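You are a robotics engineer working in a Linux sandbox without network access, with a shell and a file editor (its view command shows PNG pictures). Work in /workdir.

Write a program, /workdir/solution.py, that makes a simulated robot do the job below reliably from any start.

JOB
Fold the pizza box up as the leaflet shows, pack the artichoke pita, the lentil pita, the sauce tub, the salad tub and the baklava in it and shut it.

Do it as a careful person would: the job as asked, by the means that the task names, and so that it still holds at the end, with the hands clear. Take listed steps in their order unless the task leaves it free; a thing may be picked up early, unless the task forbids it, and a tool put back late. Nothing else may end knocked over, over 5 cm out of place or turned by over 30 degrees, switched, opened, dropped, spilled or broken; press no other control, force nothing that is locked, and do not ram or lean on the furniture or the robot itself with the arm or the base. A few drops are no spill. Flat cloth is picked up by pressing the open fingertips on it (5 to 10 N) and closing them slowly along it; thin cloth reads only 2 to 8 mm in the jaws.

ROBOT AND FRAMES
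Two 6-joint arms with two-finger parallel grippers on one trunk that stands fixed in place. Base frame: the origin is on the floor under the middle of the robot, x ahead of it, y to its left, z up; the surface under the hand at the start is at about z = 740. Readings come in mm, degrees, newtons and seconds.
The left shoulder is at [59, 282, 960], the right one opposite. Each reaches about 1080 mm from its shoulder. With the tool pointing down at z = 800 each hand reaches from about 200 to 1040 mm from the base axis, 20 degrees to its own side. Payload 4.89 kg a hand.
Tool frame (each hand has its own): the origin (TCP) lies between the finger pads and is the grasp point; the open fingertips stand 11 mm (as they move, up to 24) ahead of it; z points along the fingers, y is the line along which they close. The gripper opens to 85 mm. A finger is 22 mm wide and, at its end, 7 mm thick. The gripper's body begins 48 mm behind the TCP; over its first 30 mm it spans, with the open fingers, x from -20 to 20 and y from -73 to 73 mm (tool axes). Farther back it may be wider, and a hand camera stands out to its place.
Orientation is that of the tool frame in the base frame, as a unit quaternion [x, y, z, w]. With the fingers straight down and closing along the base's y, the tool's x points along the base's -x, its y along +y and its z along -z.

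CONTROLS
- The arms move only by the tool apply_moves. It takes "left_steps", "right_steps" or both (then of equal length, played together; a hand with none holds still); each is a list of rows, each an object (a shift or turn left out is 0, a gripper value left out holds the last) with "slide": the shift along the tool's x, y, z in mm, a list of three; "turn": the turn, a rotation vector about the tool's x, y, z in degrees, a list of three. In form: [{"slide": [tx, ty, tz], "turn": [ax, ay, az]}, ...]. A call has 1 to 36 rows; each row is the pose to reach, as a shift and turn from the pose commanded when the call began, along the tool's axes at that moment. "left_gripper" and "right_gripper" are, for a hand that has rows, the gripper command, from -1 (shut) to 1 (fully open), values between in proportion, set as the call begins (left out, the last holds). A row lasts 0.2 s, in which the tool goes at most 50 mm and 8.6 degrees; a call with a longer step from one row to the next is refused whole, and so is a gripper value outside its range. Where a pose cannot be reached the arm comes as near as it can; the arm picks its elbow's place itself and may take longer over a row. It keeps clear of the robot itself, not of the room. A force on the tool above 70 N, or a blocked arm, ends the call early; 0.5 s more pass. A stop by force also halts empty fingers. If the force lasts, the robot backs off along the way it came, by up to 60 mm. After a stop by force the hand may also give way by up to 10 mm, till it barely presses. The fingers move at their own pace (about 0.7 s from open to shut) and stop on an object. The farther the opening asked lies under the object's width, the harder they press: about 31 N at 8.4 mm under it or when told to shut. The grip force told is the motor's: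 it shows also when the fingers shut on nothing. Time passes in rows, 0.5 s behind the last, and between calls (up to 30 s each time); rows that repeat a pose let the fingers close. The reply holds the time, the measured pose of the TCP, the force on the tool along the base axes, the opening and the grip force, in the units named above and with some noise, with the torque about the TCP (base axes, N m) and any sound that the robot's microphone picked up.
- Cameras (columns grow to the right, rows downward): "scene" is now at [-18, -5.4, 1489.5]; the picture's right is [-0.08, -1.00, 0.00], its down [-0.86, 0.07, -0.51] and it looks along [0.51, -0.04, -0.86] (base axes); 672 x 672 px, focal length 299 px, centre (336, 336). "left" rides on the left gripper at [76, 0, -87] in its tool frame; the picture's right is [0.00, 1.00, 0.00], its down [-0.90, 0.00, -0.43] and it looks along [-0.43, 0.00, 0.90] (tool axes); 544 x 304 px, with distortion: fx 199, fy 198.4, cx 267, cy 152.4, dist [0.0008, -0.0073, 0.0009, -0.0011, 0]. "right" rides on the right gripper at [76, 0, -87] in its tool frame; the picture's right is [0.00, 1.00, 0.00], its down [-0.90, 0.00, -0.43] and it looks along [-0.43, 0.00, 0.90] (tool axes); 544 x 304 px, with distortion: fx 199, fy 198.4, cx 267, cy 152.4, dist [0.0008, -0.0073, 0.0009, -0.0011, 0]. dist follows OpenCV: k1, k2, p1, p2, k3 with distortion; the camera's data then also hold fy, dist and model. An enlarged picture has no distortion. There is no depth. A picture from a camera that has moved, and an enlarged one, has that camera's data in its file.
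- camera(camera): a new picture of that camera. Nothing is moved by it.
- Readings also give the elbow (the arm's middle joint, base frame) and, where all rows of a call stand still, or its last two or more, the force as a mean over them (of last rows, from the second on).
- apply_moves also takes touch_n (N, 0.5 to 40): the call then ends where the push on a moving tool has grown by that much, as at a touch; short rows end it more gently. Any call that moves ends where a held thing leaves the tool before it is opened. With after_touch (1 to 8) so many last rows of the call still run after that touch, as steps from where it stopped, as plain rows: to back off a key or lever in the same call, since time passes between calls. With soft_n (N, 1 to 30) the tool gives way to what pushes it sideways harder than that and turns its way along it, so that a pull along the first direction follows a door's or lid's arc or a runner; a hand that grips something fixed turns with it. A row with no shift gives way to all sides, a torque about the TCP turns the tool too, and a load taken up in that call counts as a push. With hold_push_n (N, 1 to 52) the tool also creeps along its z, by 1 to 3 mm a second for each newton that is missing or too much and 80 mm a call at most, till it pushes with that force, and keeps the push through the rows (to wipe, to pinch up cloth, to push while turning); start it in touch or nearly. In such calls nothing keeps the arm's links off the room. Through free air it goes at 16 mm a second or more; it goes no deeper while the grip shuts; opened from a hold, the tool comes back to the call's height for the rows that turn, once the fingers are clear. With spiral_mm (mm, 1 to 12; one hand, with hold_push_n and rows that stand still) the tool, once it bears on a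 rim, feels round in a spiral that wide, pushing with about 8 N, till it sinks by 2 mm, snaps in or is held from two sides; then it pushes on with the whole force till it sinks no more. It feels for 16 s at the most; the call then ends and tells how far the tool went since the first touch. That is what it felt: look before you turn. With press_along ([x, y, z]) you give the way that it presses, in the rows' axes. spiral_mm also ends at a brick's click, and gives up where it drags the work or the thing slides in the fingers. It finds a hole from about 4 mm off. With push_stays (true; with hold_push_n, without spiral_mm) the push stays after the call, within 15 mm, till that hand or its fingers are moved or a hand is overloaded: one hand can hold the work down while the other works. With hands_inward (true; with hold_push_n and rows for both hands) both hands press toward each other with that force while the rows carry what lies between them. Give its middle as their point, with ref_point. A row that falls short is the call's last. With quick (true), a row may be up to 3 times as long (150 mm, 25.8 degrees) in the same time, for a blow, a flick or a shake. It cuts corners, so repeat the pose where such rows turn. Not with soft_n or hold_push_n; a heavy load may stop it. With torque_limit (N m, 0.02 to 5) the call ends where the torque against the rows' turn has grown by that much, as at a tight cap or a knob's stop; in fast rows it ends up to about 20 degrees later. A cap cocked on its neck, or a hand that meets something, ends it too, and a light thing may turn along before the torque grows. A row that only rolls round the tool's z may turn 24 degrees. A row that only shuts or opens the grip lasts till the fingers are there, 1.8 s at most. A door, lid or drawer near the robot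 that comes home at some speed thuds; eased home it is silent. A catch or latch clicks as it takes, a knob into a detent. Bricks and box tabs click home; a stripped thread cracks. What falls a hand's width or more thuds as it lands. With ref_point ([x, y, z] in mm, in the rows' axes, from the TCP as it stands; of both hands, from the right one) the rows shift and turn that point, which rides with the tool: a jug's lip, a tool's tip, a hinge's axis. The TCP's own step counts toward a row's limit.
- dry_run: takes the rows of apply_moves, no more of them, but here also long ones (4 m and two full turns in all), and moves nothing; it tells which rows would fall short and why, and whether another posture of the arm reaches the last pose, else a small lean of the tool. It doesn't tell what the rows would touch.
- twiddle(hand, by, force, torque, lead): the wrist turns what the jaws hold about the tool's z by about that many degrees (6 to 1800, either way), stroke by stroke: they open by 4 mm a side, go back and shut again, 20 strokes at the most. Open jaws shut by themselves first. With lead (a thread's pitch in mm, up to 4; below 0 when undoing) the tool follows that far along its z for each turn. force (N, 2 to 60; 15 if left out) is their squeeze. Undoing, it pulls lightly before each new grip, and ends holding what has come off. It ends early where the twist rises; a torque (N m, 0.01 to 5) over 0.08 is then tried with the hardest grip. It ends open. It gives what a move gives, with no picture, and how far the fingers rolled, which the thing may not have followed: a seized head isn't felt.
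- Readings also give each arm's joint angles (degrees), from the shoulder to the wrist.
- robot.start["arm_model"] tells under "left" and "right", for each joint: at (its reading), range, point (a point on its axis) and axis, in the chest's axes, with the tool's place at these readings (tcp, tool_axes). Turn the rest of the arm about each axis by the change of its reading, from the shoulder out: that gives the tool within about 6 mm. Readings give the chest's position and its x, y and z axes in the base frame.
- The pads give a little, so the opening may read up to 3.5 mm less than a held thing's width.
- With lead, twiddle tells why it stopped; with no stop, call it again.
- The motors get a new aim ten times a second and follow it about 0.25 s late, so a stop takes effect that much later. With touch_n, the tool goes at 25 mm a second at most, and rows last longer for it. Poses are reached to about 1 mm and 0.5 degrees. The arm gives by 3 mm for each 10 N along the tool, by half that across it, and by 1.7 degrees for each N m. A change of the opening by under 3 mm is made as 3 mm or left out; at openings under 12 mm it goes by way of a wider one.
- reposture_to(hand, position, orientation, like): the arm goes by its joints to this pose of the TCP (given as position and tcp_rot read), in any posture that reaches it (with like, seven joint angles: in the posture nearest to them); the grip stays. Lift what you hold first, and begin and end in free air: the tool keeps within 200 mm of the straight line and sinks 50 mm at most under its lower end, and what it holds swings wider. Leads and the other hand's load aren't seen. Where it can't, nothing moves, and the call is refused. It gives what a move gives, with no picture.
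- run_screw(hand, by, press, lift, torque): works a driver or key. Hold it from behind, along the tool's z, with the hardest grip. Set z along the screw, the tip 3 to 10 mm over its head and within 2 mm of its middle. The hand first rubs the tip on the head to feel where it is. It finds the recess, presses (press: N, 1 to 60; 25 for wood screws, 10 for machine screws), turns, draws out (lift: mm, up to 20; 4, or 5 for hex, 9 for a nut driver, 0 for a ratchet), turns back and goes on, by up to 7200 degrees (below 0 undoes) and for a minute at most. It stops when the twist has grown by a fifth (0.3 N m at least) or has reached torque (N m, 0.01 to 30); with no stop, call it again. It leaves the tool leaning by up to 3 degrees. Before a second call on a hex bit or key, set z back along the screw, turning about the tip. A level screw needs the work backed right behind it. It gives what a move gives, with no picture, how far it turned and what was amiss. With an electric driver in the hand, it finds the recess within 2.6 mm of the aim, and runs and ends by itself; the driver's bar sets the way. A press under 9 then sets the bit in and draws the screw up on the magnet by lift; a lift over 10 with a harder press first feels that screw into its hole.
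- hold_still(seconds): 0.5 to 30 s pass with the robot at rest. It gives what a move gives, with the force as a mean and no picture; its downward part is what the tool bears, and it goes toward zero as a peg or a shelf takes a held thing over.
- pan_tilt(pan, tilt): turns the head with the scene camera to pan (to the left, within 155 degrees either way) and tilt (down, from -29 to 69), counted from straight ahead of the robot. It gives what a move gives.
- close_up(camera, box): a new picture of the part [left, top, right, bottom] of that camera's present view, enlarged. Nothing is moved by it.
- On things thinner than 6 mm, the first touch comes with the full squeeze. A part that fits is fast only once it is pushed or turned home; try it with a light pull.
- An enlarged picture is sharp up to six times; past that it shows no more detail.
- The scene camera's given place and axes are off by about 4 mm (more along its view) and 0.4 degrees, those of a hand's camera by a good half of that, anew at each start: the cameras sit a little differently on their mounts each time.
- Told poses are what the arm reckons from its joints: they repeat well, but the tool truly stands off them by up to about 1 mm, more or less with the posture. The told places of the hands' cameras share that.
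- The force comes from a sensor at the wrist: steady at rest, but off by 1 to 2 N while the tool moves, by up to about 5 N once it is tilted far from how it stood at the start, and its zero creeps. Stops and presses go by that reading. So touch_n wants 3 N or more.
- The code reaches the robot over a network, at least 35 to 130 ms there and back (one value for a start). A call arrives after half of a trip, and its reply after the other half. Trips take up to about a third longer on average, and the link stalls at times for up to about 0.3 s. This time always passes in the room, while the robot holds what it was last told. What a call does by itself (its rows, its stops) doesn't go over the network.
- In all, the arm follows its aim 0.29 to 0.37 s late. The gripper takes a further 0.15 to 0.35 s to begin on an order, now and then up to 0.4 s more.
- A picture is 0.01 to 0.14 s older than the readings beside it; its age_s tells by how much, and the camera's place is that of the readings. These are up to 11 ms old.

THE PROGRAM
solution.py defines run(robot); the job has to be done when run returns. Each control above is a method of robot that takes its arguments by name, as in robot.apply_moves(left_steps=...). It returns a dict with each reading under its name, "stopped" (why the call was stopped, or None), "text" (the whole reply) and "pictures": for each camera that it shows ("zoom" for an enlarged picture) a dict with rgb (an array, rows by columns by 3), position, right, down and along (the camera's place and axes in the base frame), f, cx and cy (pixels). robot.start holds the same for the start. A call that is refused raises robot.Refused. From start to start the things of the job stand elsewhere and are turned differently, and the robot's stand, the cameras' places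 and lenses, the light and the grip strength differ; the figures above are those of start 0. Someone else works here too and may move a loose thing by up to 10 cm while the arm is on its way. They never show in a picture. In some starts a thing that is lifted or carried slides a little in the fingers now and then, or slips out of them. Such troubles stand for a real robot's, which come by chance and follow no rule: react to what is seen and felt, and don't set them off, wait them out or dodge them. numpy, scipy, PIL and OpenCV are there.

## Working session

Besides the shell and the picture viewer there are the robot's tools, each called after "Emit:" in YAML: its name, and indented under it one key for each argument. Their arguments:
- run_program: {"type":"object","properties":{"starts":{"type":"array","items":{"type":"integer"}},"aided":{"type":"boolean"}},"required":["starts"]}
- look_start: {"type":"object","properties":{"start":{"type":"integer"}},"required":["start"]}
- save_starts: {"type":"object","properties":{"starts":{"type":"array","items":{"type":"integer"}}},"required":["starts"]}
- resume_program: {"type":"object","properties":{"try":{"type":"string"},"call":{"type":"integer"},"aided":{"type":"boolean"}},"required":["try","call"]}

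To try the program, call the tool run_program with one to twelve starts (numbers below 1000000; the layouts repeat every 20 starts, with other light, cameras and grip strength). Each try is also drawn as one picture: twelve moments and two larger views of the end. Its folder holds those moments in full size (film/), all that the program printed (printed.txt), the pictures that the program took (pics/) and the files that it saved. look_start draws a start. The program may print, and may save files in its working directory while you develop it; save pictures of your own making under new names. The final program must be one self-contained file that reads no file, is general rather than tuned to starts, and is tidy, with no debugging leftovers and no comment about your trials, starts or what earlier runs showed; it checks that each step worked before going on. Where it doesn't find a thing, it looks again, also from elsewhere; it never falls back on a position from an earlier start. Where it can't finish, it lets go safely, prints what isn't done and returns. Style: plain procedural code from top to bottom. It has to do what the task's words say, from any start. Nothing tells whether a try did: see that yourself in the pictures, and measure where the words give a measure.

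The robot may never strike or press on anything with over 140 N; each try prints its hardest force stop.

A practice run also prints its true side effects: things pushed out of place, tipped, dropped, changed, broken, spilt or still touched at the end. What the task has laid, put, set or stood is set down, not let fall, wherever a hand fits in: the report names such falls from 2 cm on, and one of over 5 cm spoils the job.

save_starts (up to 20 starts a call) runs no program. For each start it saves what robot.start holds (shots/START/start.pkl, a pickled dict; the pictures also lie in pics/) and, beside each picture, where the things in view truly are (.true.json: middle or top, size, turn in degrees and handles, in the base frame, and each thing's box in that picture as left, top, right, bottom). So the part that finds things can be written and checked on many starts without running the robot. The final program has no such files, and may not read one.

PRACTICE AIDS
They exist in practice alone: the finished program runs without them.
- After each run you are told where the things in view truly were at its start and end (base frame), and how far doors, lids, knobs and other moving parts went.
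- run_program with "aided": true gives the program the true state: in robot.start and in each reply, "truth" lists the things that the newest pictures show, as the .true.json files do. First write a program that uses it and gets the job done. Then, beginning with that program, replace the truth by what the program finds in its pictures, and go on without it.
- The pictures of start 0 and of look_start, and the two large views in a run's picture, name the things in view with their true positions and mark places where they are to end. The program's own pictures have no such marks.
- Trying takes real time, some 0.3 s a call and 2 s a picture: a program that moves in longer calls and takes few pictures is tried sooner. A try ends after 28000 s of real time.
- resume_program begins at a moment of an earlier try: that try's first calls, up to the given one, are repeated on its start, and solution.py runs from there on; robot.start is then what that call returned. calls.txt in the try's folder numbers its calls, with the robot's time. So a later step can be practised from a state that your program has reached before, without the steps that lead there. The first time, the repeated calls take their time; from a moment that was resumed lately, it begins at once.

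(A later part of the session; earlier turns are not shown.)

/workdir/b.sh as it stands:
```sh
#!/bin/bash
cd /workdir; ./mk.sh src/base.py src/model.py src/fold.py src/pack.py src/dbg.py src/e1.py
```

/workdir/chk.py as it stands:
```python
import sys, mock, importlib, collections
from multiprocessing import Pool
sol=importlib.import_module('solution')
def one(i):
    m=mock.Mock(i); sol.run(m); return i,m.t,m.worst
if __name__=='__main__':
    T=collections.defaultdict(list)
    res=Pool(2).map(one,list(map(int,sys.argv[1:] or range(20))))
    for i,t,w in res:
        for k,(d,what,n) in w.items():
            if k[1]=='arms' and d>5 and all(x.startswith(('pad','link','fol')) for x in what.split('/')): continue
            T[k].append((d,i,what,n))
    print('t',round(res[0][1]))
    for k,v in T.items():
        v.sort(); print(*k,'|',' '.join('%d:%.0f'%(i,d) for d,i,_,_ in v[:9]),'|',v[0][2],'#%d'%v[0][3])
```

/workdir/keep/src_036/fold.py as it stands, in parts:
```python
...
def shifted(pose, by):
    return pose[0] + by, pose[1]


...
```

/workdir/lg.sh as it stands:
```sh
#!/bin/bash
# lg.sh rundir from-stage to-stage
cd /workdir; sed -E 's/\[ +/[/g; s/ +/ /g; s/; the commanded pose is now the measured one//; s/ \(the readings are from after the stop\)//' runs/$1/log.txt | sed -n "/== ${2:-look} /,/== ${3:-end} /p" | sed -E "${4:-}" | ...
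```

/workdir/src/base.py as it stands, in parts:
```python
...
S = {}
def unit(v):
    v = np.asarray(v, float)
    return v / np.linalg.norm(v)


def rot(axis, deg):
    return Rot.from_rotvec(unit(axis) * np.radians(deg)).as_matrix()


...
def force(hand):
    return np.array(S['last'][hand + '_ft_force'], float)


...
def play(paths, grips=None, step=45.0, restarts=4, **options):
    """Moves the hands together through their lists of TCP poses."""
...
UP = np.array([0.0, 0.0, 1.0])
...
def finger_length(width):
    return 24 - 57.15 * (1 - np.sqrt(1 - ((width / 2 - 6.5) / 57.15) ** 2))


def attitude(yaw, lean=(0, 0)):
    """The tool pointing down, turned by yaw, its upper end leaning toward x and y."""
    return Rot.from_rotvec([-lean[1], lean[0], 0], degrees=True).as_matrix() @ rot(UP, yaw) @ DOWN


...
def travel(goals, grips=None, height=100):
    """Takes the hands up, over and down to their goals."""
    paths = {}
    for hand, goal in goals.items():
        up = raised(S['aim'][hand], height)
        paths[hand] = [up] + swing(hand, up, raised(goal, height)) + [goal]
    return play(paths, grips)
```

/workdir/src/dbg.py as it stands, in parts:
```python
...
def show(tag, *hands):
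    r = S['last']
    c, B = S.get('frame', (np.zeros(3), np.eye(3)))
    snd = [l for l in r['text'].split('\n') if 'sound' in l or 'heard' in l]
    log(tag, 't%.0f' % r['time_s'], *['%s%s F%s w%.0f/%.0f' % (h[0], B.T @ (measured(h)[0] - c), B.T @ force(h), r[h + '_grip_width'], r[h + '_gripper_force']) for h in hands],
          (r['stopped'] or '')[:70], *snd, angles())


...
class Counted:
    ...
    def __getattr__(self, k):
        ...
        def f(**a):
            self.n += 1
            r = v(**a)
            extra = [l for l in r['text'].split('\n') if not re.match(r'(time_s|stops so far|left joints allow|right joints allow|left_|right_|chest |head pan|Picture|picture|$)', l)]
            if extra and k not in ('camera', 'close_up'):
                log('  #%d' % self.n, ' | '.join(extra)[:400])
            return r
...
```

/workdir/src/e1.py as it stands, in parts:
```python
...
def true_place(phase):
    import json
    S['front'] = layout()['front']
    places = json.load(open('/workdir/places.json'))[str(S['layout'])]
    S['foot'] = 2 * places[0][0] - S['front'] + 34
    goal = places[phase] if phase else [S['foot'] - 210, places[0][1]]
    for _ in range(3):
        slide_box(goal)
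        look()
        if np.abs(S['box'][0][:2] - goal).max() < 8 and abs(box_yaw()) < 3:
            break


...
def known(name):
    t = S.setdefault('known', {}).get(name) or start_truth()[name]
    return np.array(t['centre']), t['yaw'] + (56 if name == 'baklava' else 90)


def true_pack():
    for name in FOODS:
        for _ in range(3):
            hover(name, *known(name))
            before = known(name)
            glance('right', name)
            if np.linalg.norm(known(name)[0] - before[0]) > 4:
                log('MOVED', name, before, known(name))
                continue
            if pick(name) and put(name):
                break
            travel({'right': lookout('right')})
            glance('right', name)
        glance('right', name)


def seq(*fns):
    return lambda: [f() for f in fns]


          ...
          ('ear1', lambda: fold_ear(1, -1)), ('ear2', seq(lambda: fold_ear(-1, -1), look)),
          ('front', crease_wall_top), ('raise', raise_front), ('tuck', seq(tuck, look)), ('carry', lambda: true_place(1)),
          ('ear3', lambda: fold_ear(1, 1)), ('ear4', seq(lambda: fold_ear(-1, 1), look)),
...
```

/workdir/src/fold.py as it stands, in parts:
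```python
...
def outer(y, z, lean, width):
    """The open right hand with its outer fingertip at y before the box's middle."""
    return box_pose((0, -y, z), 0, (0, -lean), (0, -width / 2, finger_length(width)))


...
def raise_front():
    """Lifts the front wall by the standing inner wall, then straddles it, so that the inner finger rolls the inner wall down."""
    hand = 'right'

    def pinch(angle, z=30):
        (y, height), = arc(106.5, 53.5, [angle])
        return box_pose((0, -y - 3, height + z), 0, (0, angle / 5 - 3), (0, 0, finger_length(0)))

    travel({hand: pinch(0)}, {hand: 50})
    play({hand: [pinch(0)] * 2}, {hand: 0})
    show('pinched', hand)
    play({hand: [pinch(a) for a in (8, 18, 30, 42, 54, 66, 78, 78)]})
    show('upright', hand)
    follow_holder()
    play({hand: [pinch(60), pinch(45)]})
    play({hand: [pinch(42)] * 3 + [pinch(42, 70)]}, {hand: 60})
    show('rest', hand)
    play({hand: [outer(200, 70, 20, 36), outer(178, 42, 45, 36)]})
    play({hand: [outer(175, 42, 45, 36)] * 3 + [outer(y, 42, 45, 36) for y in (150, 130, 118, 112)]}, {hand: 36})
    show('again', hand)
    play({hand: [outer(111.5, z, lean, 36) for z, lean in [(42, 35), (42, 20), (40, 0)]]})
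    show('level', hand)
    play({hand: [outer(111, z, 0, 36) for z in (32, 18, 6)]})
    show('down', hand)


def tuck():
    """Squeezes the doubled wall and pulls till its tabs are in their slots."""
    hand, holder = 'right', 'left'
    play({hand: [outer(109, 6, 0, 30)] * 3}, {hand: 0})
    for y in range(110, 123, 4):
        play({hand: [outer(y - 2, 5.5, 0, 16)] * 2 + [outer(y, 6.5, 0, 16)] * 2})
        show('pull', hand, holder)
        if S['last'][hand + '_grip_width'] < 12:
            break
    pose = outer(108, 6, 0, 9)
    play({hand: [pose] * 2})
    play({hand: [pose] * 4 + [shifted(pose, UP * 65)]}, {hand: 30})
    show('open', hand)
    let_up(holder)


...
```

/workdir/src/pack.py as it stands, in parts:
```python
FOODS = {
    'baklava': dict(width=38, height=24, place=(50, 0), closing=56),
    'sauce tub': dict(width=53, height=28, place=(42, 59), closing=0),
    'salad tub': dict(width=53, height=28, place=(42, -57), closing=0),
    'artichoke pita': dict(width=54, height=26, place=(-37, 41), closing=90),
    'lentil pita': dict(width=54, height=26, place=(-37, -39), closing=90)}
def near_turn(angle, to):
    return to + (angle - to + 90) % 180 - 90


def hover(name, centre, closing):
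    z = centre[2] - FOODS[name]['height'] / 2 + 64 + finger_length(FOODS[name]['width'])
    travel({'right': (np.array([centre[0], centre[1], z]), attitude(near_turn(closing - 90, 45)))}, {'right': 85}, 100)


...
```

```bash
cd /workdir
F='s/ (lbe|rbe|lfe|rfe|iw|wt|fw|ls|rs|llw|rlw)=[-0-9]+//g; s/\{.name.: .([a-z ]*)., .centre.: (\[[^]]*\]).*.yaw.: ([-0-9.]*).*/\2 \3/'; ./lg.sh 039_start29 pack shut "$F" | cut -c1-200 | tail -32; ./lg.sh 039_start23 carry end "$F" | grep -v "^==\|^[0-9]\|lifted\|edge"| cut -c1-170
```

```text
lifted t392 r[-150.7 -278.3 93. ] F[0.1 -0.1 -1.1] w52/18 bw=27 l=2 lf=56 box 710,82,741 y-1 t0
over t396 r[42. 58.7 35.6] F[-0.1 0.3 -0.3] w52/17 bw=27 l=2 lf=56 box 710,82,741 y-1 t0
 #178 stopped in row 1 (right hand): the force on the tool changed by as much as was asked; the commanded pose now lies on the row's line, as far along as the tool got
glance sauce tub [759.0, 128.0, 757.0] 87.0
glance salad tub [651.0, -234.0, 754.0] -158.0
grip t409 r[-53.4 -306.9 24.5] F[-0.2 0.1 0.4] w52/18 l=2 lf=56 box 710,82,741 y-1 t0
52.4 17.7
lifted t410 r[-54. -307.1 92.3] F[0. 0. -1.1] w52/17 l=2 lf=56 box 710,82,741 y-1 t0
over t415 r[42. -57.4 35.2] F[0.2 0. -0.7] w52/17 lf=56 box 708,58,741 y-3 t0
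 #188 stopped in row 1 (right hand): the force on the tool changed by as much as was asked; the commanded pose now lies on the row's line, as far along as the tool got
glance salad tub [755.0, 8.0, 757.0] -100.0
glance artichoke pita [701.0, -125.0, 753.0] -57.0
grip t426 r[-6.6 -196.8 24. ] F[-0. 0.2 1. ] w52/3 lf=56 box 708,58,741 y-3 t0
52.4 3.3
lifted t427 r[-6.5 -196.8 91.6] F[-0. 0.1 -1.1] w52/4 lf=56 box 708,58,741 y-3 t0
over t432 r[-37.1 40.6 35.7] F[-0. 0.1 -0.5] w52/4 bw=26 lf=56 box 708,58,741 y-3 t0
 #198 stopped in row 1 (right hand): the force on the tool changed by as much as was asked; the commanded pose now lies on the row's line, as far along as the tool got
glance artichoke pita [679.0, 113.0, 756.0] 178.0
glance lentil pita [921.0, -76.0, 753.0] -21.0
MOVED lentil pita (array([902., -81., 753.]), 68.0) (array([921., -76., 753.]), 69.0)
 #203 right hand out of reach, approached as far as the arm can: row 4 (row 4: joint 3 at its end (1 is at the shoulder); short by 5.0 mm and 0.0 degrees)
glance lentil pita [976.0, -62.0, 753.0] -18.0
MOVED lentil pita (array([921., -76., 753.]), 69.0) (array([976., -62., 753.]), 72.0)
 #205 right hand out of reach, approached as far as the arm can: row 2 (row 2: joint 3 at its end (1 is at the shoulder); short by 16.0 mm and 1.0 degrees)
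glance lentil pita [976.0, -62.0, 753.0] -18.0
grip t447 r[202.7 -141.9 39.4] F[0.2 0.1 0.7] w50/0 lf=56 box 708,58,741 y-3 t0
50.3 0.0
lifted t448 r[202.6 -141.7 106.9] F[-0.1 0.4 -0.9] w50/0 lf=56 box 708,58,741 y-3 t0
glance lentil pita [978.0, -64.0, 753.0] -16.0
glance lentil pita [978.0, -64.0, 753.0] -16.0
look bw=26 lf=56 box 708,58,741 y-3 t0
== shut from call 216
slid t197 l[33.1 203.3 27.7] F[2.5 7.3 16.2] w0/30 r[-31.2 -168.5 28.8] F[-0.1 4.1 14.6] w0/30 box 518,239,741 y-1 t0
look box 517,237,741 y-1 t0
squeezed t215 l[99.4 85.5 53.3] F[2.7 0.1 1.5] w8/15 box 518,238,741 y-1 t0
squeezed t231 r[-99.3 79.6 53.4] F[-2.7 -0.3 0.7] w7/14 box 518,237,742 y-1 t0
look box 518,238,742 y-1 t0
pried [0.9 0. 0.7] t252 l[-20.1 389.9 59.7] F[0.3 0. 0.7] w0/32 lf=2 box 517,237,742 y-1 t0
pried [0.9 0. 0.7] t259 l[-18.3 391.3 63.2] F[0.5 9.7 11.3] w0/30 lf=64 box 517,236,742 y-1 t0
under t262 l[-19.2 416.9 28.7] F[0.6 1.8 0.4] w0/30 lf=31 box 517,236,742 y-1 t0
up t272 l[2.1 75.5 292.3] F[0.4 1. 2. ] w0/30 bw=85 lf=34 box 517,236,741 y-1 t0
glance back wall box 517,236,741 y-1 t0
pried [0.8 0.3 0.7] t295 l[107.7 233. 65.8] F[12.6 0.9 9.3] w32/6 lf=30 box 517,237,742 y-1 t0
flat t301 l[52.1 233. 34.5] F[1.5 0.2 5.8] w30/0 r[-47.5 227.8 28.3] F[-6.9 -9.6 43.7] w0/30 lf=30 box 517,237,742 y-1 t0
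glance far wing lf=30 box 517,237,742 y-1 t0
flap t309 l[-18.4 366.9 50.5] F[1. 3.4 1. ] w0/30 lf=115 box 517,237,742 y-1 t0
glance lid flap lf=58 box 517,237,742 y-1 t0
pried [1.4 0.1 1.4] t324 r[-103.8 230.5 67. ] F[-12.1 -2.3 10.5] w32/6 lf=58 box 517,237,742 y-1 t0
flat t331 r[-48.9 231.5 35.1] F[-1.7 0.3 6.6] w30/1 l[52.2 244.8 27.1] F[4.2 -6.8 45.7] w0/30 lf=58 box 517,238,742 y-1 t0
glance near wing lf=58 box 517,238,742 y-1 t0
glance back wall box 518,238,741 y-1 t0
up t347 l[1.4 72.4 248.2] F[0.5 1.5 0.9] w0/32 bw=90 l=17 lf=58 box 518,238,741 y-2 t0
look bw=26 l=2 lf=58 box 518,238,741 y-2 t0
glance baklava [641.0, 61.0, 752.0] -157.0
grip t367 r[128.3 -173.3 27.6] F[0.7 -0.4 1.7] w36/6 l=2 lf=58 box 518,238,741 y-2 t0
over t371 r[50.2 -0.5 38.4] F[0.7 -0.4 0.7] w36/6 bw=26 box 518,238,741 y-2 t0
 #174 stopped in row 1 (right hand): the force on the tool changed by as much as was asked; the commanded pose now lies on the row's line, as far along as the tool got
glance baklava [569.0, 236.0, 755.0] 178.0
glance sauce tub [441.0, -106.0, 754.0] -103.0
grip t386 r[-65.1 -347. 25.7] F[0.2 -0.6 1.1] w52/18 bw=26 l=2 lf=58 box 518,238,741 y-2 t0
over t391 r[42.2 59.2 35.1] F[0.6 -0.3 0.5] w52/18 bw=26 l=2 lf=58 box 518,238,741 y-2 t0
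 #184 stopped in row 1 (right hand): the force on the tool changed by as much as was asked; the commanded pose now lies on the row's line, as far along as the tool got
glance sauce tub [563.0, 297.0, 757.0] -92.0
glance salad tub [637.0, -86.0, 754.0] 162.0
grip t404 r[129.7 -320.7 24.8] F[0.6 -1.4 2. ] w52/18 bw=26 l=2 lf=58 box 519,238,741 y-2 t0
over t410 r[41.8 -57.4 35.1] F[0.7 -0.6 0.7] w52/18 lf=58 box 519,238,741 y-2 t0
 #194 stopped in row 1 (right hand): the force on the tool changed by as much as was asked; the commanded pose now lies on the row's line, as far along as the tool got
glance salad tub [558.0, 179.0, 757.0] -92.0
glance artichoke pita [490.0, 16.0, 753.0] 85.0
grip t423 r[-19.8 -223.4 25.8] F[0.2 -0.5 2.1] w52/5 l=2 lf=58 box 519,238,741 y-2 t0
over t428 r[-38.9 40.6 34.9] F[0.6 -0.7 1.1] w52/6 bw=26 box 519,238,741 y-2 t0
 #204 stopped in row 1 (right hand): the force on the tool changed by as much as was asked; the commanded pose now lies on the row's line, as far along as the tool got
glance artichoke pita [481.0, 280.0, 756.0] -2.0
glance lentil pita [774.0, -58.0, 753.0] -15.0
grip t440 r[266.8 -286.6 23.2] F[0.5 -0.4 2.4] w52/5 bw=26 l=2 lf=58 box 519,238,741 y-2 t0
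over t445 r[-37.3 -39. 34.7] F[0.6 -1. 1.1] w52/6 lf=58 box 519,238,741 y-2 t0
 #214 stopped in row 1 (right hand): the force on the tool changed by as much as was asked; the commanded pose now lies on the row's line, as far along as the tool got
glance lentil pita [479.0, 200.0, 756.0] -2.0
look bw=26 l=2 lf=58 box 519,237,741 y-1 t0
lowered t467 r[0.5 -121.4 74.7] F[-1.2 -1.6 8.2] w0/30 l[-0.4 34.4 119.1] F[1.1 0.4 1.7] w0/30 l=63 lf=57 box 519,237,741 y-1 t0
caught t473 r[-0.1 -95.6 127.9] F[0.9 0.4 2.2] w71/0 l[-0.6 35.2 118.4] F[0.6 0.4 0.4] w0/32 bw=90 l=68 lf=57 box 519,237,741 y-1 t0
stop t475 r[0.1 -95.5 128. ] F[0.6 0.1 2.3] w71/0 l[-0.5 123.9 60.1] F[0.3 0.2 -0.2] w0/32 bw=90 l=68 lf=57 box 519,237,741 y-1 t0
bend t476 r[0.2 -84.4 115. ] F[0.7 0. 2.3] w71/0 l[-0.5 124. 60.2] F[0.3 1.2 0.3] w0/30 bw=89 l=72 lf=61 box 519,237,741 y-1 t0
bend t478 r[0.2 -72.3 105.3] F[0.7 -2.7 2.1] w71/0 l[-0.5 124.2 60.2] F[0.4 2.3 0.1] w0/30 bw=89 l=75 lf=78 box 519,237,741 y-1 t0
bend t479 r[0.1 -60.6 99.9] F[1.2 -3.4 2.3] w71/1 l[-0.4 124.3 60. ] F[0.3 3.2 -0.1] w0/30 bw=88 l=77 lf=98 box 519,237,741 y-1 t0
bend t481 r[0.1 -62.9 86.2] F[0.8 -3.3 1.9] w71/2 l[-0.4 124.2 60. ] F[0.4 3.1 -0.2] w0/30 bw=88 l=83 lf=96 box 519,237,741 y-1 t0
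shut t482 r[-0.2 -87.7 69.7] F[0.7 -1.4 3. ] w70/0 l[-0.5 123.5 60.4] F[-0. 0.2 0.1] w0/32 bw=88 l=92 lf=87 box 519,224,741 y-1 t0
free t484 r[-0.4 -87.9 169.5] F[0.5 -0.4 1. ] w70/0 l[-0.5 175.2 172.5] F[0. -0.3 -0.3] w0/32 bw=88 l=92 lf=87 box 519,224,741 y-1 t0
look bw=88 l=92 lf=87 box 519,224,741 y-1 t0
```

```bash
cd /workdir
python3 - <<'E'
p='src/fold.py'; s=open(p).read()
a=s.index("    play({hand: [outer(200, 70, 20, 36)"); b=s.index('def tuck')
s=s[:a]+'''

def roll_inner_wall(pad):
    """Straddles the front wall and closes the hand as it turns, so that the inner finger follows the inner wall down. False at a jam."""
    hand = 'right'
    play({hand: [outer(200, 70, 20, 36), outer(178, 42, 45, 36)]})
    play({hand: [outer(175, 42, 45, 36)] * 3 + [outer(y, 42, 45, 36) for y in (150, 130, 118, pad)]}, {hand: 36})
    show('again', hand)
    for z, lean, width in [(42, 45, 44), (37, 32, 41), (34, 20, 36), (32, 8, 30)]:
        play({hand: [outer(pad, z, lean, width)] * 2}, {hand: width})
        show('roll', hand)
        if force(hand)[2] > 15:
            play({hand: [outer(pad, 42, 45, 44), outer(150, 42, 45, 44), outer(178, 45, 45, 44)]}, {hand: 44})
            return False
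    play({hand: [outer(pad - 1, z, 0, 30) for z in (22, 14, 6)]})
    show('down', hand)
    return True


'''+s[b:]
s=s.replace('''"""Lifts the front wall by the standing inner wall, then straddles it, so that the inner finger rolls the inner wall down."""''','''"""Lifts the front wall by the standing inner wall."""''')
open(p,'w').write(s)

p='src/pack.py'; s=open(p).read()
a=s.index("def hover"); b=s.index('def put')
s=s[:a]+'''def grasp_pose(name, centre, closing):
    """The pose that takes a food. Beyond the reach of an upright hand it leans toward its arm, mostly about the line of closing."""
    out = centre[:2] - [60, -420]
    lean = -unit(out) * np.clip((np.linalg.norm(out) - 905) / 3.2, 0, 30)
    line = rot(UP, closing)[:2, 0]
    if abs(lean @ line) > 9:
        across = lean - line * (lean @ line)
        lean = line * np.clip(lean @ line, -9, 9) + unit(across) * min(30, (lean @ lean - 9 * abs(lean @ line)) / np.linalg.norm(across))
    r, width = attitude(near_turn(closing - 90, 45), lean), FOODS[name]['width']
    low = 11 * abs(r[2, 0]) + width / 2 * abs(r[2, 1])
    tip = np.array([*centre[:2] - lean / 5, centre[2] - FOODS[name]['height'] / 2 + max(4, 2 + low)])
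    return tip - r[:, 2] * finger_length(width), r


def hover(name, centre, closing):
    travel({'right': shifted(grasp_pose(name, centre, closing), UP * 60)}, {'right': 85}, 100)


def pick(name, centre, closing):
    hand, width = 'right', FOODS[name]['width']
    pose = grasp_pose(name, centre, closing)
    play({hand: [shifted(pose, UP * 45), pose]})
    play({hand: [pose] * 3}, {hand: width + 5})
    play({hand: [pose] * 3}, {hand: width - 3.5})
    show('grip', hand)
    out = centre - [60, -420, centre[2]]
    if np.linalg.norm(out) > 920:
        nearer = shifted(pose, unit(out) * 890 - out)
        play({hand: [nearer]}, step=20)
        play({hand: [nearer] * 3 + [shifted(nearer, UP * 68)]}, {hand: 85})
        return False
    S['carrying'] = True
    play({hand: [shifted(pose, UP * 68)]})
    show('lifted', hand)
    S['carrying'] = not S['last']['stopped'] and S['last']['right_gripper_force'] > 1
    return S['carrying']


'''+s[b:]
open(p,'w').write(s)

p='src/e1.py'; s=open(p).read()
s=s.replace("for _ in range(3):\n            hover","for _ in range(6):\n            hover").replace("pick(name) and","pick(name, *known(name)) and")
s=s.replace("('raise', raise_front), ('tuck', seq(tuck, look))","('raise', raise_front), ('tuck', seq(lambda: any(roll_inner_wall(p) for p in (111.5, 114, 116)), tuck, look))")
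open(p,'w').write(s)
p='src/dbg.py'; s=open(p).read()
s=s.replace("if extra and k not in ('camera', 'close_up'):","if extra and k not in ('camera', 'close_up') and 'as much as was asked' not in extra[0]:")
open(p,'w').write(s)
E
./b.sh; python3 chk.py 9 12 17 7 2>&1 | tail -40
```

```text
t 816
far left leaflet | 7:21 9:22 12:22 17:24 | link1 #8
ear1 right leaflet | 12:11 | link-1 #57
back arms | 7:22 | sh/body #156
wing1 left leaflet | 7:20 | link1 #169
```

Emit:
run_program:
  starts: [72,29,57,27,46]
  aided: true

```text
start 72: the program ran to its end; ended at 466 s after 233 calls; force stops 0; side effects: none; picture: runs/040_start72/film.png
truly, at the start (base frame, mm): pizza box middle [391.0, 146.0, 741.0], turned -4.0 degrees; artichoke pita middle [347.0, -141.0, 753.0], turned 177.0 degrees; pizza box inside top [391.0, 148.0, 743.0], turned -4.0 degrees; lentil pita middle [505.0, -127.0, 753.0], turned 37.0 degrees; sauce tub middle [319.0, -222.0, 754.0], turned 22.0 degrees; salad tub middle [473.0, -237.0, 754.0], turned -52.0 degrees; baklava middle [435.0, -334.0, 752.0], turned 81.0 degrees; box leaflet middle [680.0, 158.0, 873.0], turned -91.0 degrees; pizza box right side middle [518.0, 137.0, 741.0], turned to 0.0 degrees (shut 90.0, open 0.0); slotted comb middle [514.0, -515.0, 764.0], turned -90.0 degrees; pizza box right front ear middle [509.0, 5.0, 741.0], turned to -0.0 degrees (shut 90.0, open 0.0); comb holder middle [490.0, -515.0, 749.0], turned -90.0 degrees; slotted comb middle [466.0, -515.0, 764.0], turned -90.0 degrees; pizza box right back ear middle [528.0, 269.0, 741.0], turned to 0.0 degrees (shut 90.0, open 0.0); pizza box front wall middle [381.0, 13.0, 741.0], turned to -0.0 degrees (shut 90.0, open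 0.0); pizza box back wall middle [400.0, 279.0, 741.0], turned to -0.0 degrees (shut 90.0, open 0.0)
truly, at the end (base frame, mm): pizza box middle [432.0, 45.0, 741.0], turned -6.0 degrees; pizza box wall top middle [422.0, -58.0, 795.0], turned to 81.8 degrees (shut 90.0, open 0.0); pizza box lid flap middle [423.0, -50.0, 772.0], turned to 87.8 degrees (shut 90.0, open 0.0); pizza box inner wall middle [422.0, -54.0, 769.0], turned to 97.4 degrees (shut 90.0, open 0.0); pizza box front wall middle [421.0, -61.0, 768.0], turned to 89.5 degrees (shut 90.0, open 0.0); pizza box back wall middle [443.0, 152.0, 768.0], turned to 88.1 degrees (shut 90.0, open 0.0); pizza box lid middle [433.0, 52.0, 794.0], turned to 92.0 degrees (shut 90.0, open 0.0); pizza box left lid wing middle [337.0, 58.0, 773.0], turned to 93.5 degrees (shut 90.0, open 0.0); pizza box left side middle [331.0, 55.0, 768.0], turned to 89.3 degrees (shut 90.0, open 0.0); box leaflet middle [680.0, 158.0, 873.0], turned -91.0 degrees; pizza box right side middle [534.0, 35.0, 768.0], turned to 89.3 degrees (shut 90.0, open 0.0); medium divider middle [330.0, -415.0, 782.0], turned 0.0 degrees; tall divider middle [330.0, -455.0, 790.0], turned 0.0 degrees
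truly, parts that move: pizza box right side turns from 90 (shut) to 0 (open) degrees: 0 at the start, 0 to 160.2 on the way, 89.3 at the end; pizza box right front ear turns from 90 (shut) to 0 (open) degrees: -0 at the start, -75.2 to 172 on the way, 89.6 at the end; pizza box right back ear turns from 90 (shut) to 0 (open) degrees: 0 at the start, -75.2 to 172 on the way, 89.5 at the end; pizza box front wall turns from 90 (shut) to 0 (open) degrees: -0 at the start, -0 to 89.9 on the way, 89.5 at the end; pizza box back wall turns from 90 (shut) to 0 (open) degrees: -0 at the start, -0.5 to 90.5 on the way, 88.1 at the end; pizza box left front ear turns from 90 (shut) to 0 (open) degrees: -0 at the start, -76.6 to 172 on the way, 89.6 at the end; pizza box lid turns from 90 (shut) to 0 (open) degrees: 0 at the start, -1.7 to 92 on the way, 92 at the end; pizza box wall top turns from 90 (shut) to 0 (open) degrees: -0 at the start, -0 to 132.2 on the way, 81.8 at the end

start 29: the program ran to its end; ended at 476 s after 230 calls; force stops 0; side effects: none; picture: runs/040_start29/film.png
truly, at the start (base frame, mm): pizza box middle [708.0, 218.0, 741.0], turned 24.0 degrees; artichoke pita middle [701.0, -125.0, 753.0], turned -57.0 degrees; pizza box inside top [707.0, 219.0, 743.0], turned 24.0 degrees; lentil pita middle [902.0, -81.0, 753.0], turned -22.0 degrees; sauce tub middle [555.0, -202.0, 754.0], turned -31.0 degrees; salad tub middle [651.0, -234.0, 754.0], turned -158.0 degrees; baklava middle [884.0, -206.0, 752.0], turned -54.0 degrees; pizza box left side middle [591.0, 166.0, 741.0], turned to 0.0 degrees (shut 90.0, open 0.0); medium divider middle [680.0, -365.0, 782.0], turned 0.0 degrees; tall divider middle [680.0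, -405.0, 790.0], turned 0.0 degrees; pizza box left front ear middle [645.0, 45.0, 741.0], turned to 0.0 degrees (shut 90.0, open 0.0); pizza box left back ear middle [537.0, 287.0, 741.0], turned to 0.0 degrees (shut 90.0, open 0.0); short divider middle [680.0, -445.0, 774.0], turned 0.0 degrees; short divider middle [680.0, -485.0, 774.0], turned 0.0 degrees; divider holder middle [680.0, -465.0, 753.0], turned -90.0 degrees; tall divider middle [680.0, -525.0, 790.0], turned 0.0 degrees
truly, at the end (base frame, mm): pizza box middle [717.0, 66.0, 741.0], turned -2.0 degrees; pizza box wall top middle [713.0, -37.0, 795.0], turned to 81.3 degrees (shut 90.0, open 0.0); pizza box lid flap middle [714.0, -29.0, 771.0], turned to 87.7 degrees (shut 90.0, open 0.0); pizza box inner wall middle [713.0, -34.0, 769.0], turned to 97.8 degrees (shut 90.0, open 0.0); pizza box front wall middle [713.0, -41.0, 768.0], turned to 89.5 degrees (shut 90.0, open 0.0); pizza box back wall middle [720.0, 173.0, 768.0], turned to 88.1 degrees (shut 90.0, open 0.0); pizza box lid middle [717.0, 73.0, 794.0], turned to 92.1 degrees (shut 90.0, open 0.0); pizza box left lid wing middle [621.0, 72.0, 773.0], turned to 93.7 degrees (shut 90.0, open 0.0); pizza box left side middle [615.0, 69.0, 768.0], turned to 89.3 degrees (shut 90.0, open 0.0); pizza box right side middle [818.0, 63.0, 768.0], turned to 89.6 degrees (shut 90.0, open 0.0); box leaflet middle [1033.0, 215.0, 873.0], turned -90.0 degrees; medium divider middle [680.0, -365.0, 782.0], turned 0.0 degrees; tall divider middle [680.0, -405.0, 790.0], turned 0.0 degrees; short divider middle [680.0, -445.0, 774.0], turned 0.0 degrees
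truly, parts that move: pizza box left side turns from 90 (shut) to 0 (open) degrees: 0 at the start, 0 to 160.2 on the way, 89.3 at the end; pizza box left front ear turns from 90 (shut) to 0 (open) degrees: 0 at the start, -75 to 172 on the way, 89.6 at the end; pizza box left back ear turns from 90 (shut) to 0 (open) degrees: 0 at the start, -75 to 172 on the way, 89.5 at the end; pizza box lid turns from 90 (shut) to 0 (open) degrees: 0 at the start, -0.2 to 92.1 on the way, 92.1 at the end; pizza box front wall turns from 90 (shut) to 0 (open) degrees: -0 at the start, -0 to 89.9 on the way, 89.5 at the end; pizza box back wall turns from 90 (shut) to 0 (open) degrees: -0 at the start, -0.5 to 90.5 on the way, 88.1 at the end; pizza box wall top turns from 90 (shut) to 0 (open) degrees: -0 at the start, -0 to 129.3 on the way, 81.3 at the end; pizza box inner wall turns from 90 (shut) to 0 (open) degrees: -0 at the start, -0.1 to 108.7 on the way, 97.8 at the end

start 57: the program ran to its end; ended at 460 s after 240 calls; force stops 0; side effects: none; picture: runs/040_start57/film.png
truly, at the start (base frame, mm): pizza box middle [473.0, 303.0, 741.0], turned 9.0 degrees; artichoke pita middle [312.0, -40.0, 753.0], turned -105.0 degrees; pizza box inside top [472.0, 305.0, 743.0], turned 9.0 degrees; lentil pita middle [549.0, 27.0, 753.0], turned 178.0 degrees; sauce tub middle [326.0, -154.0, 754.0], turned 28.0 degrees; salad tub middle [429.0, -34.0, 754.0], turned 99.0 degrees; baklava middle [652.0, -83.0, 752.0], turned 173.0 degrees; box leaflet middle [745.0, 224.0, 873.0], turned -91.0 degrees; pizza box right side middle [599.0, 324.0, 741.0], turned to 0.0 degrees (shut 90.0, open 0.0); pizza box right back ear middle [577.0, 455.0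, 741.0], turned to 0.0 degrees (shut 90.0, open 0.0); pizza box back wall middle [451.0, 435.0, 741.0], turned to -0.0 degrees (shut 90.0, open 0.0); pizza box right front ear middle [621.0, 193.0, 741.0], turned to -0.0 degrees (shut 90.0, open 0.0); pizza box front wall middle [494.0, 172.0, 741.0], turned to -0.0 degrees (shut 90.0, open 0.0); medium divider middle [380.0, -315.0, 782.0], turned 0.0 degrees; pizza box wall top middle [499.0, 142.0, 741.0], turned to -0.0 degrees (shut 90.0, open 0.0); pizza box right lid wing middle [546.0, 584.0, 741.0], turned to 0.0 degrees (shut 90.0, open 0.0)
truly, at the end (base frame, mm): pizza box middle [469.0, 198.0, 741.0], turned -1.0 degrees; pizza box wall top middle [467.0, 95.0, 795.0], turned to 81.4 degrees (shut 90.0, open 0.0); pizza box lid flap middle [467.0, 103.0, 772.0], turned to 87.7 degrees (shut 90.0, open 0.0); pizza box inner wall middle [467.0, 98.0, 769.0], turned to 97.8 degrees (shut 90.0, open 0.0); pizza box front wall middle [467.0, 91.0, 768.0], turned to 89.5 degrees (shut 90.0, open 0.0); pizza box back wall middle [471.0, 306.0, 768.0], turned to 88.0 degrees (shut 90.0, open 0.0); pizza box lid middle [469.0, 205.0, 794.0], turned to 92.2 degrees (shut 90.0, open 0.0); pizza box left lid wing middle [373.0, 203.0, 773.0], turned to 92.8 degrees (shut 90.0, open 0.0); pizza box left side middle [367.0, 200.0, 768.0], turned to 89.3 degrees (shut 90.0, open 0.0); pizza box right side middle [570.0, 196.0, 768.0], turned to 90.8 degrees (shut 90.0, open 0.0); box leaflet middle [745.0, 224.0, 873.0], turned -91.0 degrees; medium divider middle [380.0, -315.0, 782.0], turned 0.0 degrees
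truly, parts that move: pizza box right side turns from 90 (shut) to 0 (open) degrees: 0 at the start, 0 to 160.7 on the way, 90.8 at the end; pizza box right back ear turns from 90 (shut) to 0 (open) degrees: 0 at the start, -76.8 to 172 on the way, 93.3 at the end; pizza box back wall turns from 90 (shut) to 0 (open) degrees: -0 at the start, -0.6 to 90.6 on the way, 88 at the end; pizza box right front ear turns from 90 (shut) to 0 (open) degrees: -0 at the start, -76.9 to 172 on the way, 89.6 at the end; pizza box front wall turns from 90 (shut) to 0 (open) degrees: -0 at the start, -0 to 90.9 on the way, 89.5 at the end; pizza box wall top turns from 90 (shut) to 0 (open) degrees: -0 at the start, -0 to 129.8 on the way, 81.4 at the end; pizza box right lid wing turns from 90 (shut) to 0 (open) degrees: 0 at the start, 0 to 172 on the way, 93.3 at the end; pizza box left front ear turns from 90 (shut) to 0 (open) degrees: -0 at the start, -74.4 to 172 on the way, 89.6 at the end

start 27: the program ran to its end; ended at 526 s after 260 calls; force stops 1, the hardest at 98 N; side effects: lunch box flap is still touched; picture: runs/040_start27/film.png
truly, at the start (base frame, mm): pizza box middle [399.0, 198.0, 741.0], turned -7.0 degrees; artichoke pita middle [368.0, -64.0, 753.0], turned -79.0 degrees; pizza box inside top [400.0, 199.0, 743.0], turned -7.0 degrees; lentil pita middle [548.0, -67.0, 753.0], turned 171.0 degrees; sauce tub middle [358.0, -173.0, 754.0], turned 29.0 degrees; salad tub middle [571.0, -164.0, 754.0], turned 65.0 degrees; baklava middle [241.0, 3.0, 752.0], turned -9.0 degrees; box leaflet middle [689.0, 309.0, 873.0], turned -88.0 degrees; pizza box right side middle [527.0, 182.0, 741.0], turned to 0.0 degrees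 (shut 90.0, open 0.0); pizza box right back ear middle [543.0, 313.0, 741.0], turned to 0.0 degrees (shut 90.0, open 0.0); pizza box back wall middle [416.0, 330.0, 741.0], turned to -0.0 degrees (shut 90.0, open 0.0); slotted comb middle [514.0, -415.0, 764.0], turned -90.0 degrees; pizza box right front ear middle [510.0, 50.0, 741.0], turned to -0.0 degrees (shut 90.0, open 0.0); pizza box right lid wing middle [550.0, 446.0, 741.0], turned to 0.0 degrees (shut 90.0, open 0.0); slotted comb middle [466.0, -415.0, 764.0], turned -90.0 degrees; comb holder middle [490.0, -415.0, 749.0], turned -90.0 degrees
truly, at the end (base frame, mm): pizza box middle [442.0, 164.0, 741.0], turned -4.0 degrees; artichoke pita middle [408.0, 208.0, 756.0], turned 176.0 degrees; pizza box inside top [443.0, 166.0, 743.0], turned -4.0 degrees; lentil pita middle [402.0, 128.0, 756.0], turned 176.0 degrees; sauce tub middle [489.0, 222.0, 757.0], turned 86.0 degrees; salad tub middle [478.0, 106.0, 757.0], turned 85.0 degrees; baklava middle [493.0, 161.0, 755.0], turned -4.0 degrees; pizza box lid flap middle [454.0, 331.0, 996.0], turned to 63.7 degrees (shut 90.0, open 0.0); pizza box lid middle [454.0, 324.0, 884.0], turned to 22.0 degrees (shut 90.0, open 0.0); pizza box left lid wing middle [357.0, 312.0, 892.0], turned to 94.1 degrees (shut 90.0, open 0.0); pizza box right lid wing middle [552.0, 298.0, 892.0], turned to 82.8 degrees (shut 90.0, open 0.0); pizza box wall top middle [435.0, 61.0, 795.0], turned to 81.9 degrees (shut 90.0, open 0.0); pizza box left front ear middle [362.0, 67.0, 769.0], turned to 89.6 degrees (shut 90.0, open 0.0); pizza box inner wall middle [435.0, 65.0, 769.0], turned to 97.2 degrees (shut 90.0, open 0.0); pizza box front wall middle [435.0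, 58.0, 768.0], turned to 89.5 degrees (shut 90.0, open 0.0); pizza box back wall middle [451.0, 286.0, 763.0], turned to 54.8 degrees (shut 90.0, open 0.0)
truly, parts that move: pizza box right side turns from 90 (shut) to 0 (open) degrees: 0 at the start, 0 to 161 on the way, 90.9 at the end; pizza box right back ear turns from 90 (shut) to 0 (open) degrees: 0 at the start, -77.9 to 172 on the way, 91.1 at the end; pizza box back wall turns from 90 (shut) to 0 (open) degrees: -0 at the start, -0.5 to 90.6 on the way, 54.8 at the end; pizza box right front ear turns from 90 (shut) to 0 (open) degrees: -0 at the start, -77.9 to 172 on the way, 89.6 at the end; pizza box right lid wing turns from 90 (shut) to 0 (open) degrees: 0 at the start, 0 to 172 on the way, 82.8 at the end; pizza box lid turns from 90 (shut) to 0 (open) degrees: 0 at the start, -0.3 to 41 on the way, 22 at the end; pizza box left front ear turns from 90 (shut) to 0 (open) degrees: -0 at the start, -75.1 to 172 on the way, 89.6 at the end; pizza box front wall turns from 90 (shut) to 0 (open) degrees: -0 at the start, -0 to 91.3 on the way, 89.5 at the end

start 46: the program ran to its end; ended at 468 s after 242 calls; force stops 1, the hardest at 70 N; side effects: none; picture: runs/040_start46/film.png
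truly, at the start (base frame, mm): pizza box middle [433.0, 172.0, 741.0], turned 24.0 degrees; artichoke pita middle [396.0, -131.0, 753.0], turned 29.0 degrees; pizza box inside top [433.0, 173.0, 743.0], turned 24.0 degrees; lentil pita middle [560.0, -93.0, 753.0], turned 3.0 degrees; sauce tub middle [455.0, -248.0, 754.0], turned 166.0 degrees; salad tub middle [294.0, -111.0, 754.0], turned -82.0 degrees; baklava middle [566.0, -201.0, 752.0], turned 34.0 degrees; box leaflet middle [737.0, 129.0, 873.0], turned -89.0 degrees; pizza box right front ear middle [604.0, 102.0, 741.0], turned to -0.0 degrees (shut 90.0, open 0.0); pizza box right side middle [550.0, 224.0, 741.0], turned to 0.0 degrees (shut 90.0, open 0.0); pizza box front wall middle [488.0, 50.0, 741.0], turned to -0.0 degrees (shut 90.0, open 0.0); pizza box wall top middle [500.0, 22.0, 741.0], turned to -0.0 degrees (shut 90.0, open 0.0); pizza box inner wall middle [512.0, -4.0, 741.0], turned to 0.0 degrees (shut 90.0, open 0.0); slotted comb middle [564.0, -515.0, 764.0], turned -90.0 degrees; pizza box right back ear middle [496.0, 345.0, 741.0], turned to 0.0 degrees (shut 90.0, open 0.0); slotted comb middle [516.0, -515.0, 764.0], turned -90.0 degrees
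truly, at the end (base frame, mm): pizza box middle [463.0, 77.0, 741.0], turned -2.0 degrees; pizza box wall top middle [460.0, -26.0, 795.0], turned to 81.3 degrees (shut 90.0, open 0.0); pizza box lid flap middle [461.0, -18.0, 773.0], turned to 87.8 degrees (shut 90.0, open 0.0); pizza box inner wall middle [461.0, -22.0, 769.0], turned to 97.8 degrees (shut 90.0, open 0.0); pizza box front wall middle [460.0, -30.0, 768.0], turned to 89.5 degrees (shut 90.0, open 0.0); pizza box back wall middle [467.0, 185.0, 768.0], turned to 87.9 degrees (shut 90.0, open 0.0); pizza box lid middle [464.0, 84.0, 795.0], turned to 92.0 degrees (shut 90.0, open 0.0); pizza box left lid wing middle [368.0, 83.0, 774.0], turned to 93.7 degrees (shut 90.0, open 0.0); pizza box left side middle [362.0, 80.0, 768.0], turned to 89.2 degrees (shut 90.0, open 0.0); pizza box right side middle [565.0, 74.0, 768.0], turned to 90.3 degrees (shut 90.0, open 0.0); box leaflet middle [737.0, 129.0, 873.0], turned -89.0 degrees; medium divider middle [380.0, -415.0, 782.0], turned 0.0 degrees; tall divider middle [380.0, -455.0, 790.0], turned 0.0 degrees
truly, parts that move: pizza box right front ear turns from 90 (shut) to 0 (open) degrees: -0 at the start, -74.8 to 172 on the way, 89.6 at the end; pizza box right side turns from 90 (shut) to 0 (open) degrees: 0 at the start, 0 to 160.1 on the way, 90.3 at the end; pizza box front wall turns from 90 (shut) to 0 (open) degrees: -0 at the start, -0 to 91.6 on the way, 89.5 at the end; pizza box wall top turns from 90 (shut) to 0 (open) degrees: -0 at the start, -0 to 130.5 on the way, 81.3 at the end; pizza box inner wall turns from 90 (shut) to 0 (open) degrees: 0 at the start, -0.4 to 110 on the way, 97.8 at the end; pizza box right back ear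 turns from 90 (shut) to 0 (open) degrees: 0 at the start, -74.8 to 172 on the way, 89.9 at the end; pizza box left front ear turns from 90 (shut) to 0 (open) degrees: -0 at the start, -76.2 to 172 on the way, 89.6 at the end; pizza box lid turns from 90 (shut) to 0 (open) degrees: 0 at the start, -0.2 to 92 on the way, 92 at the end
```

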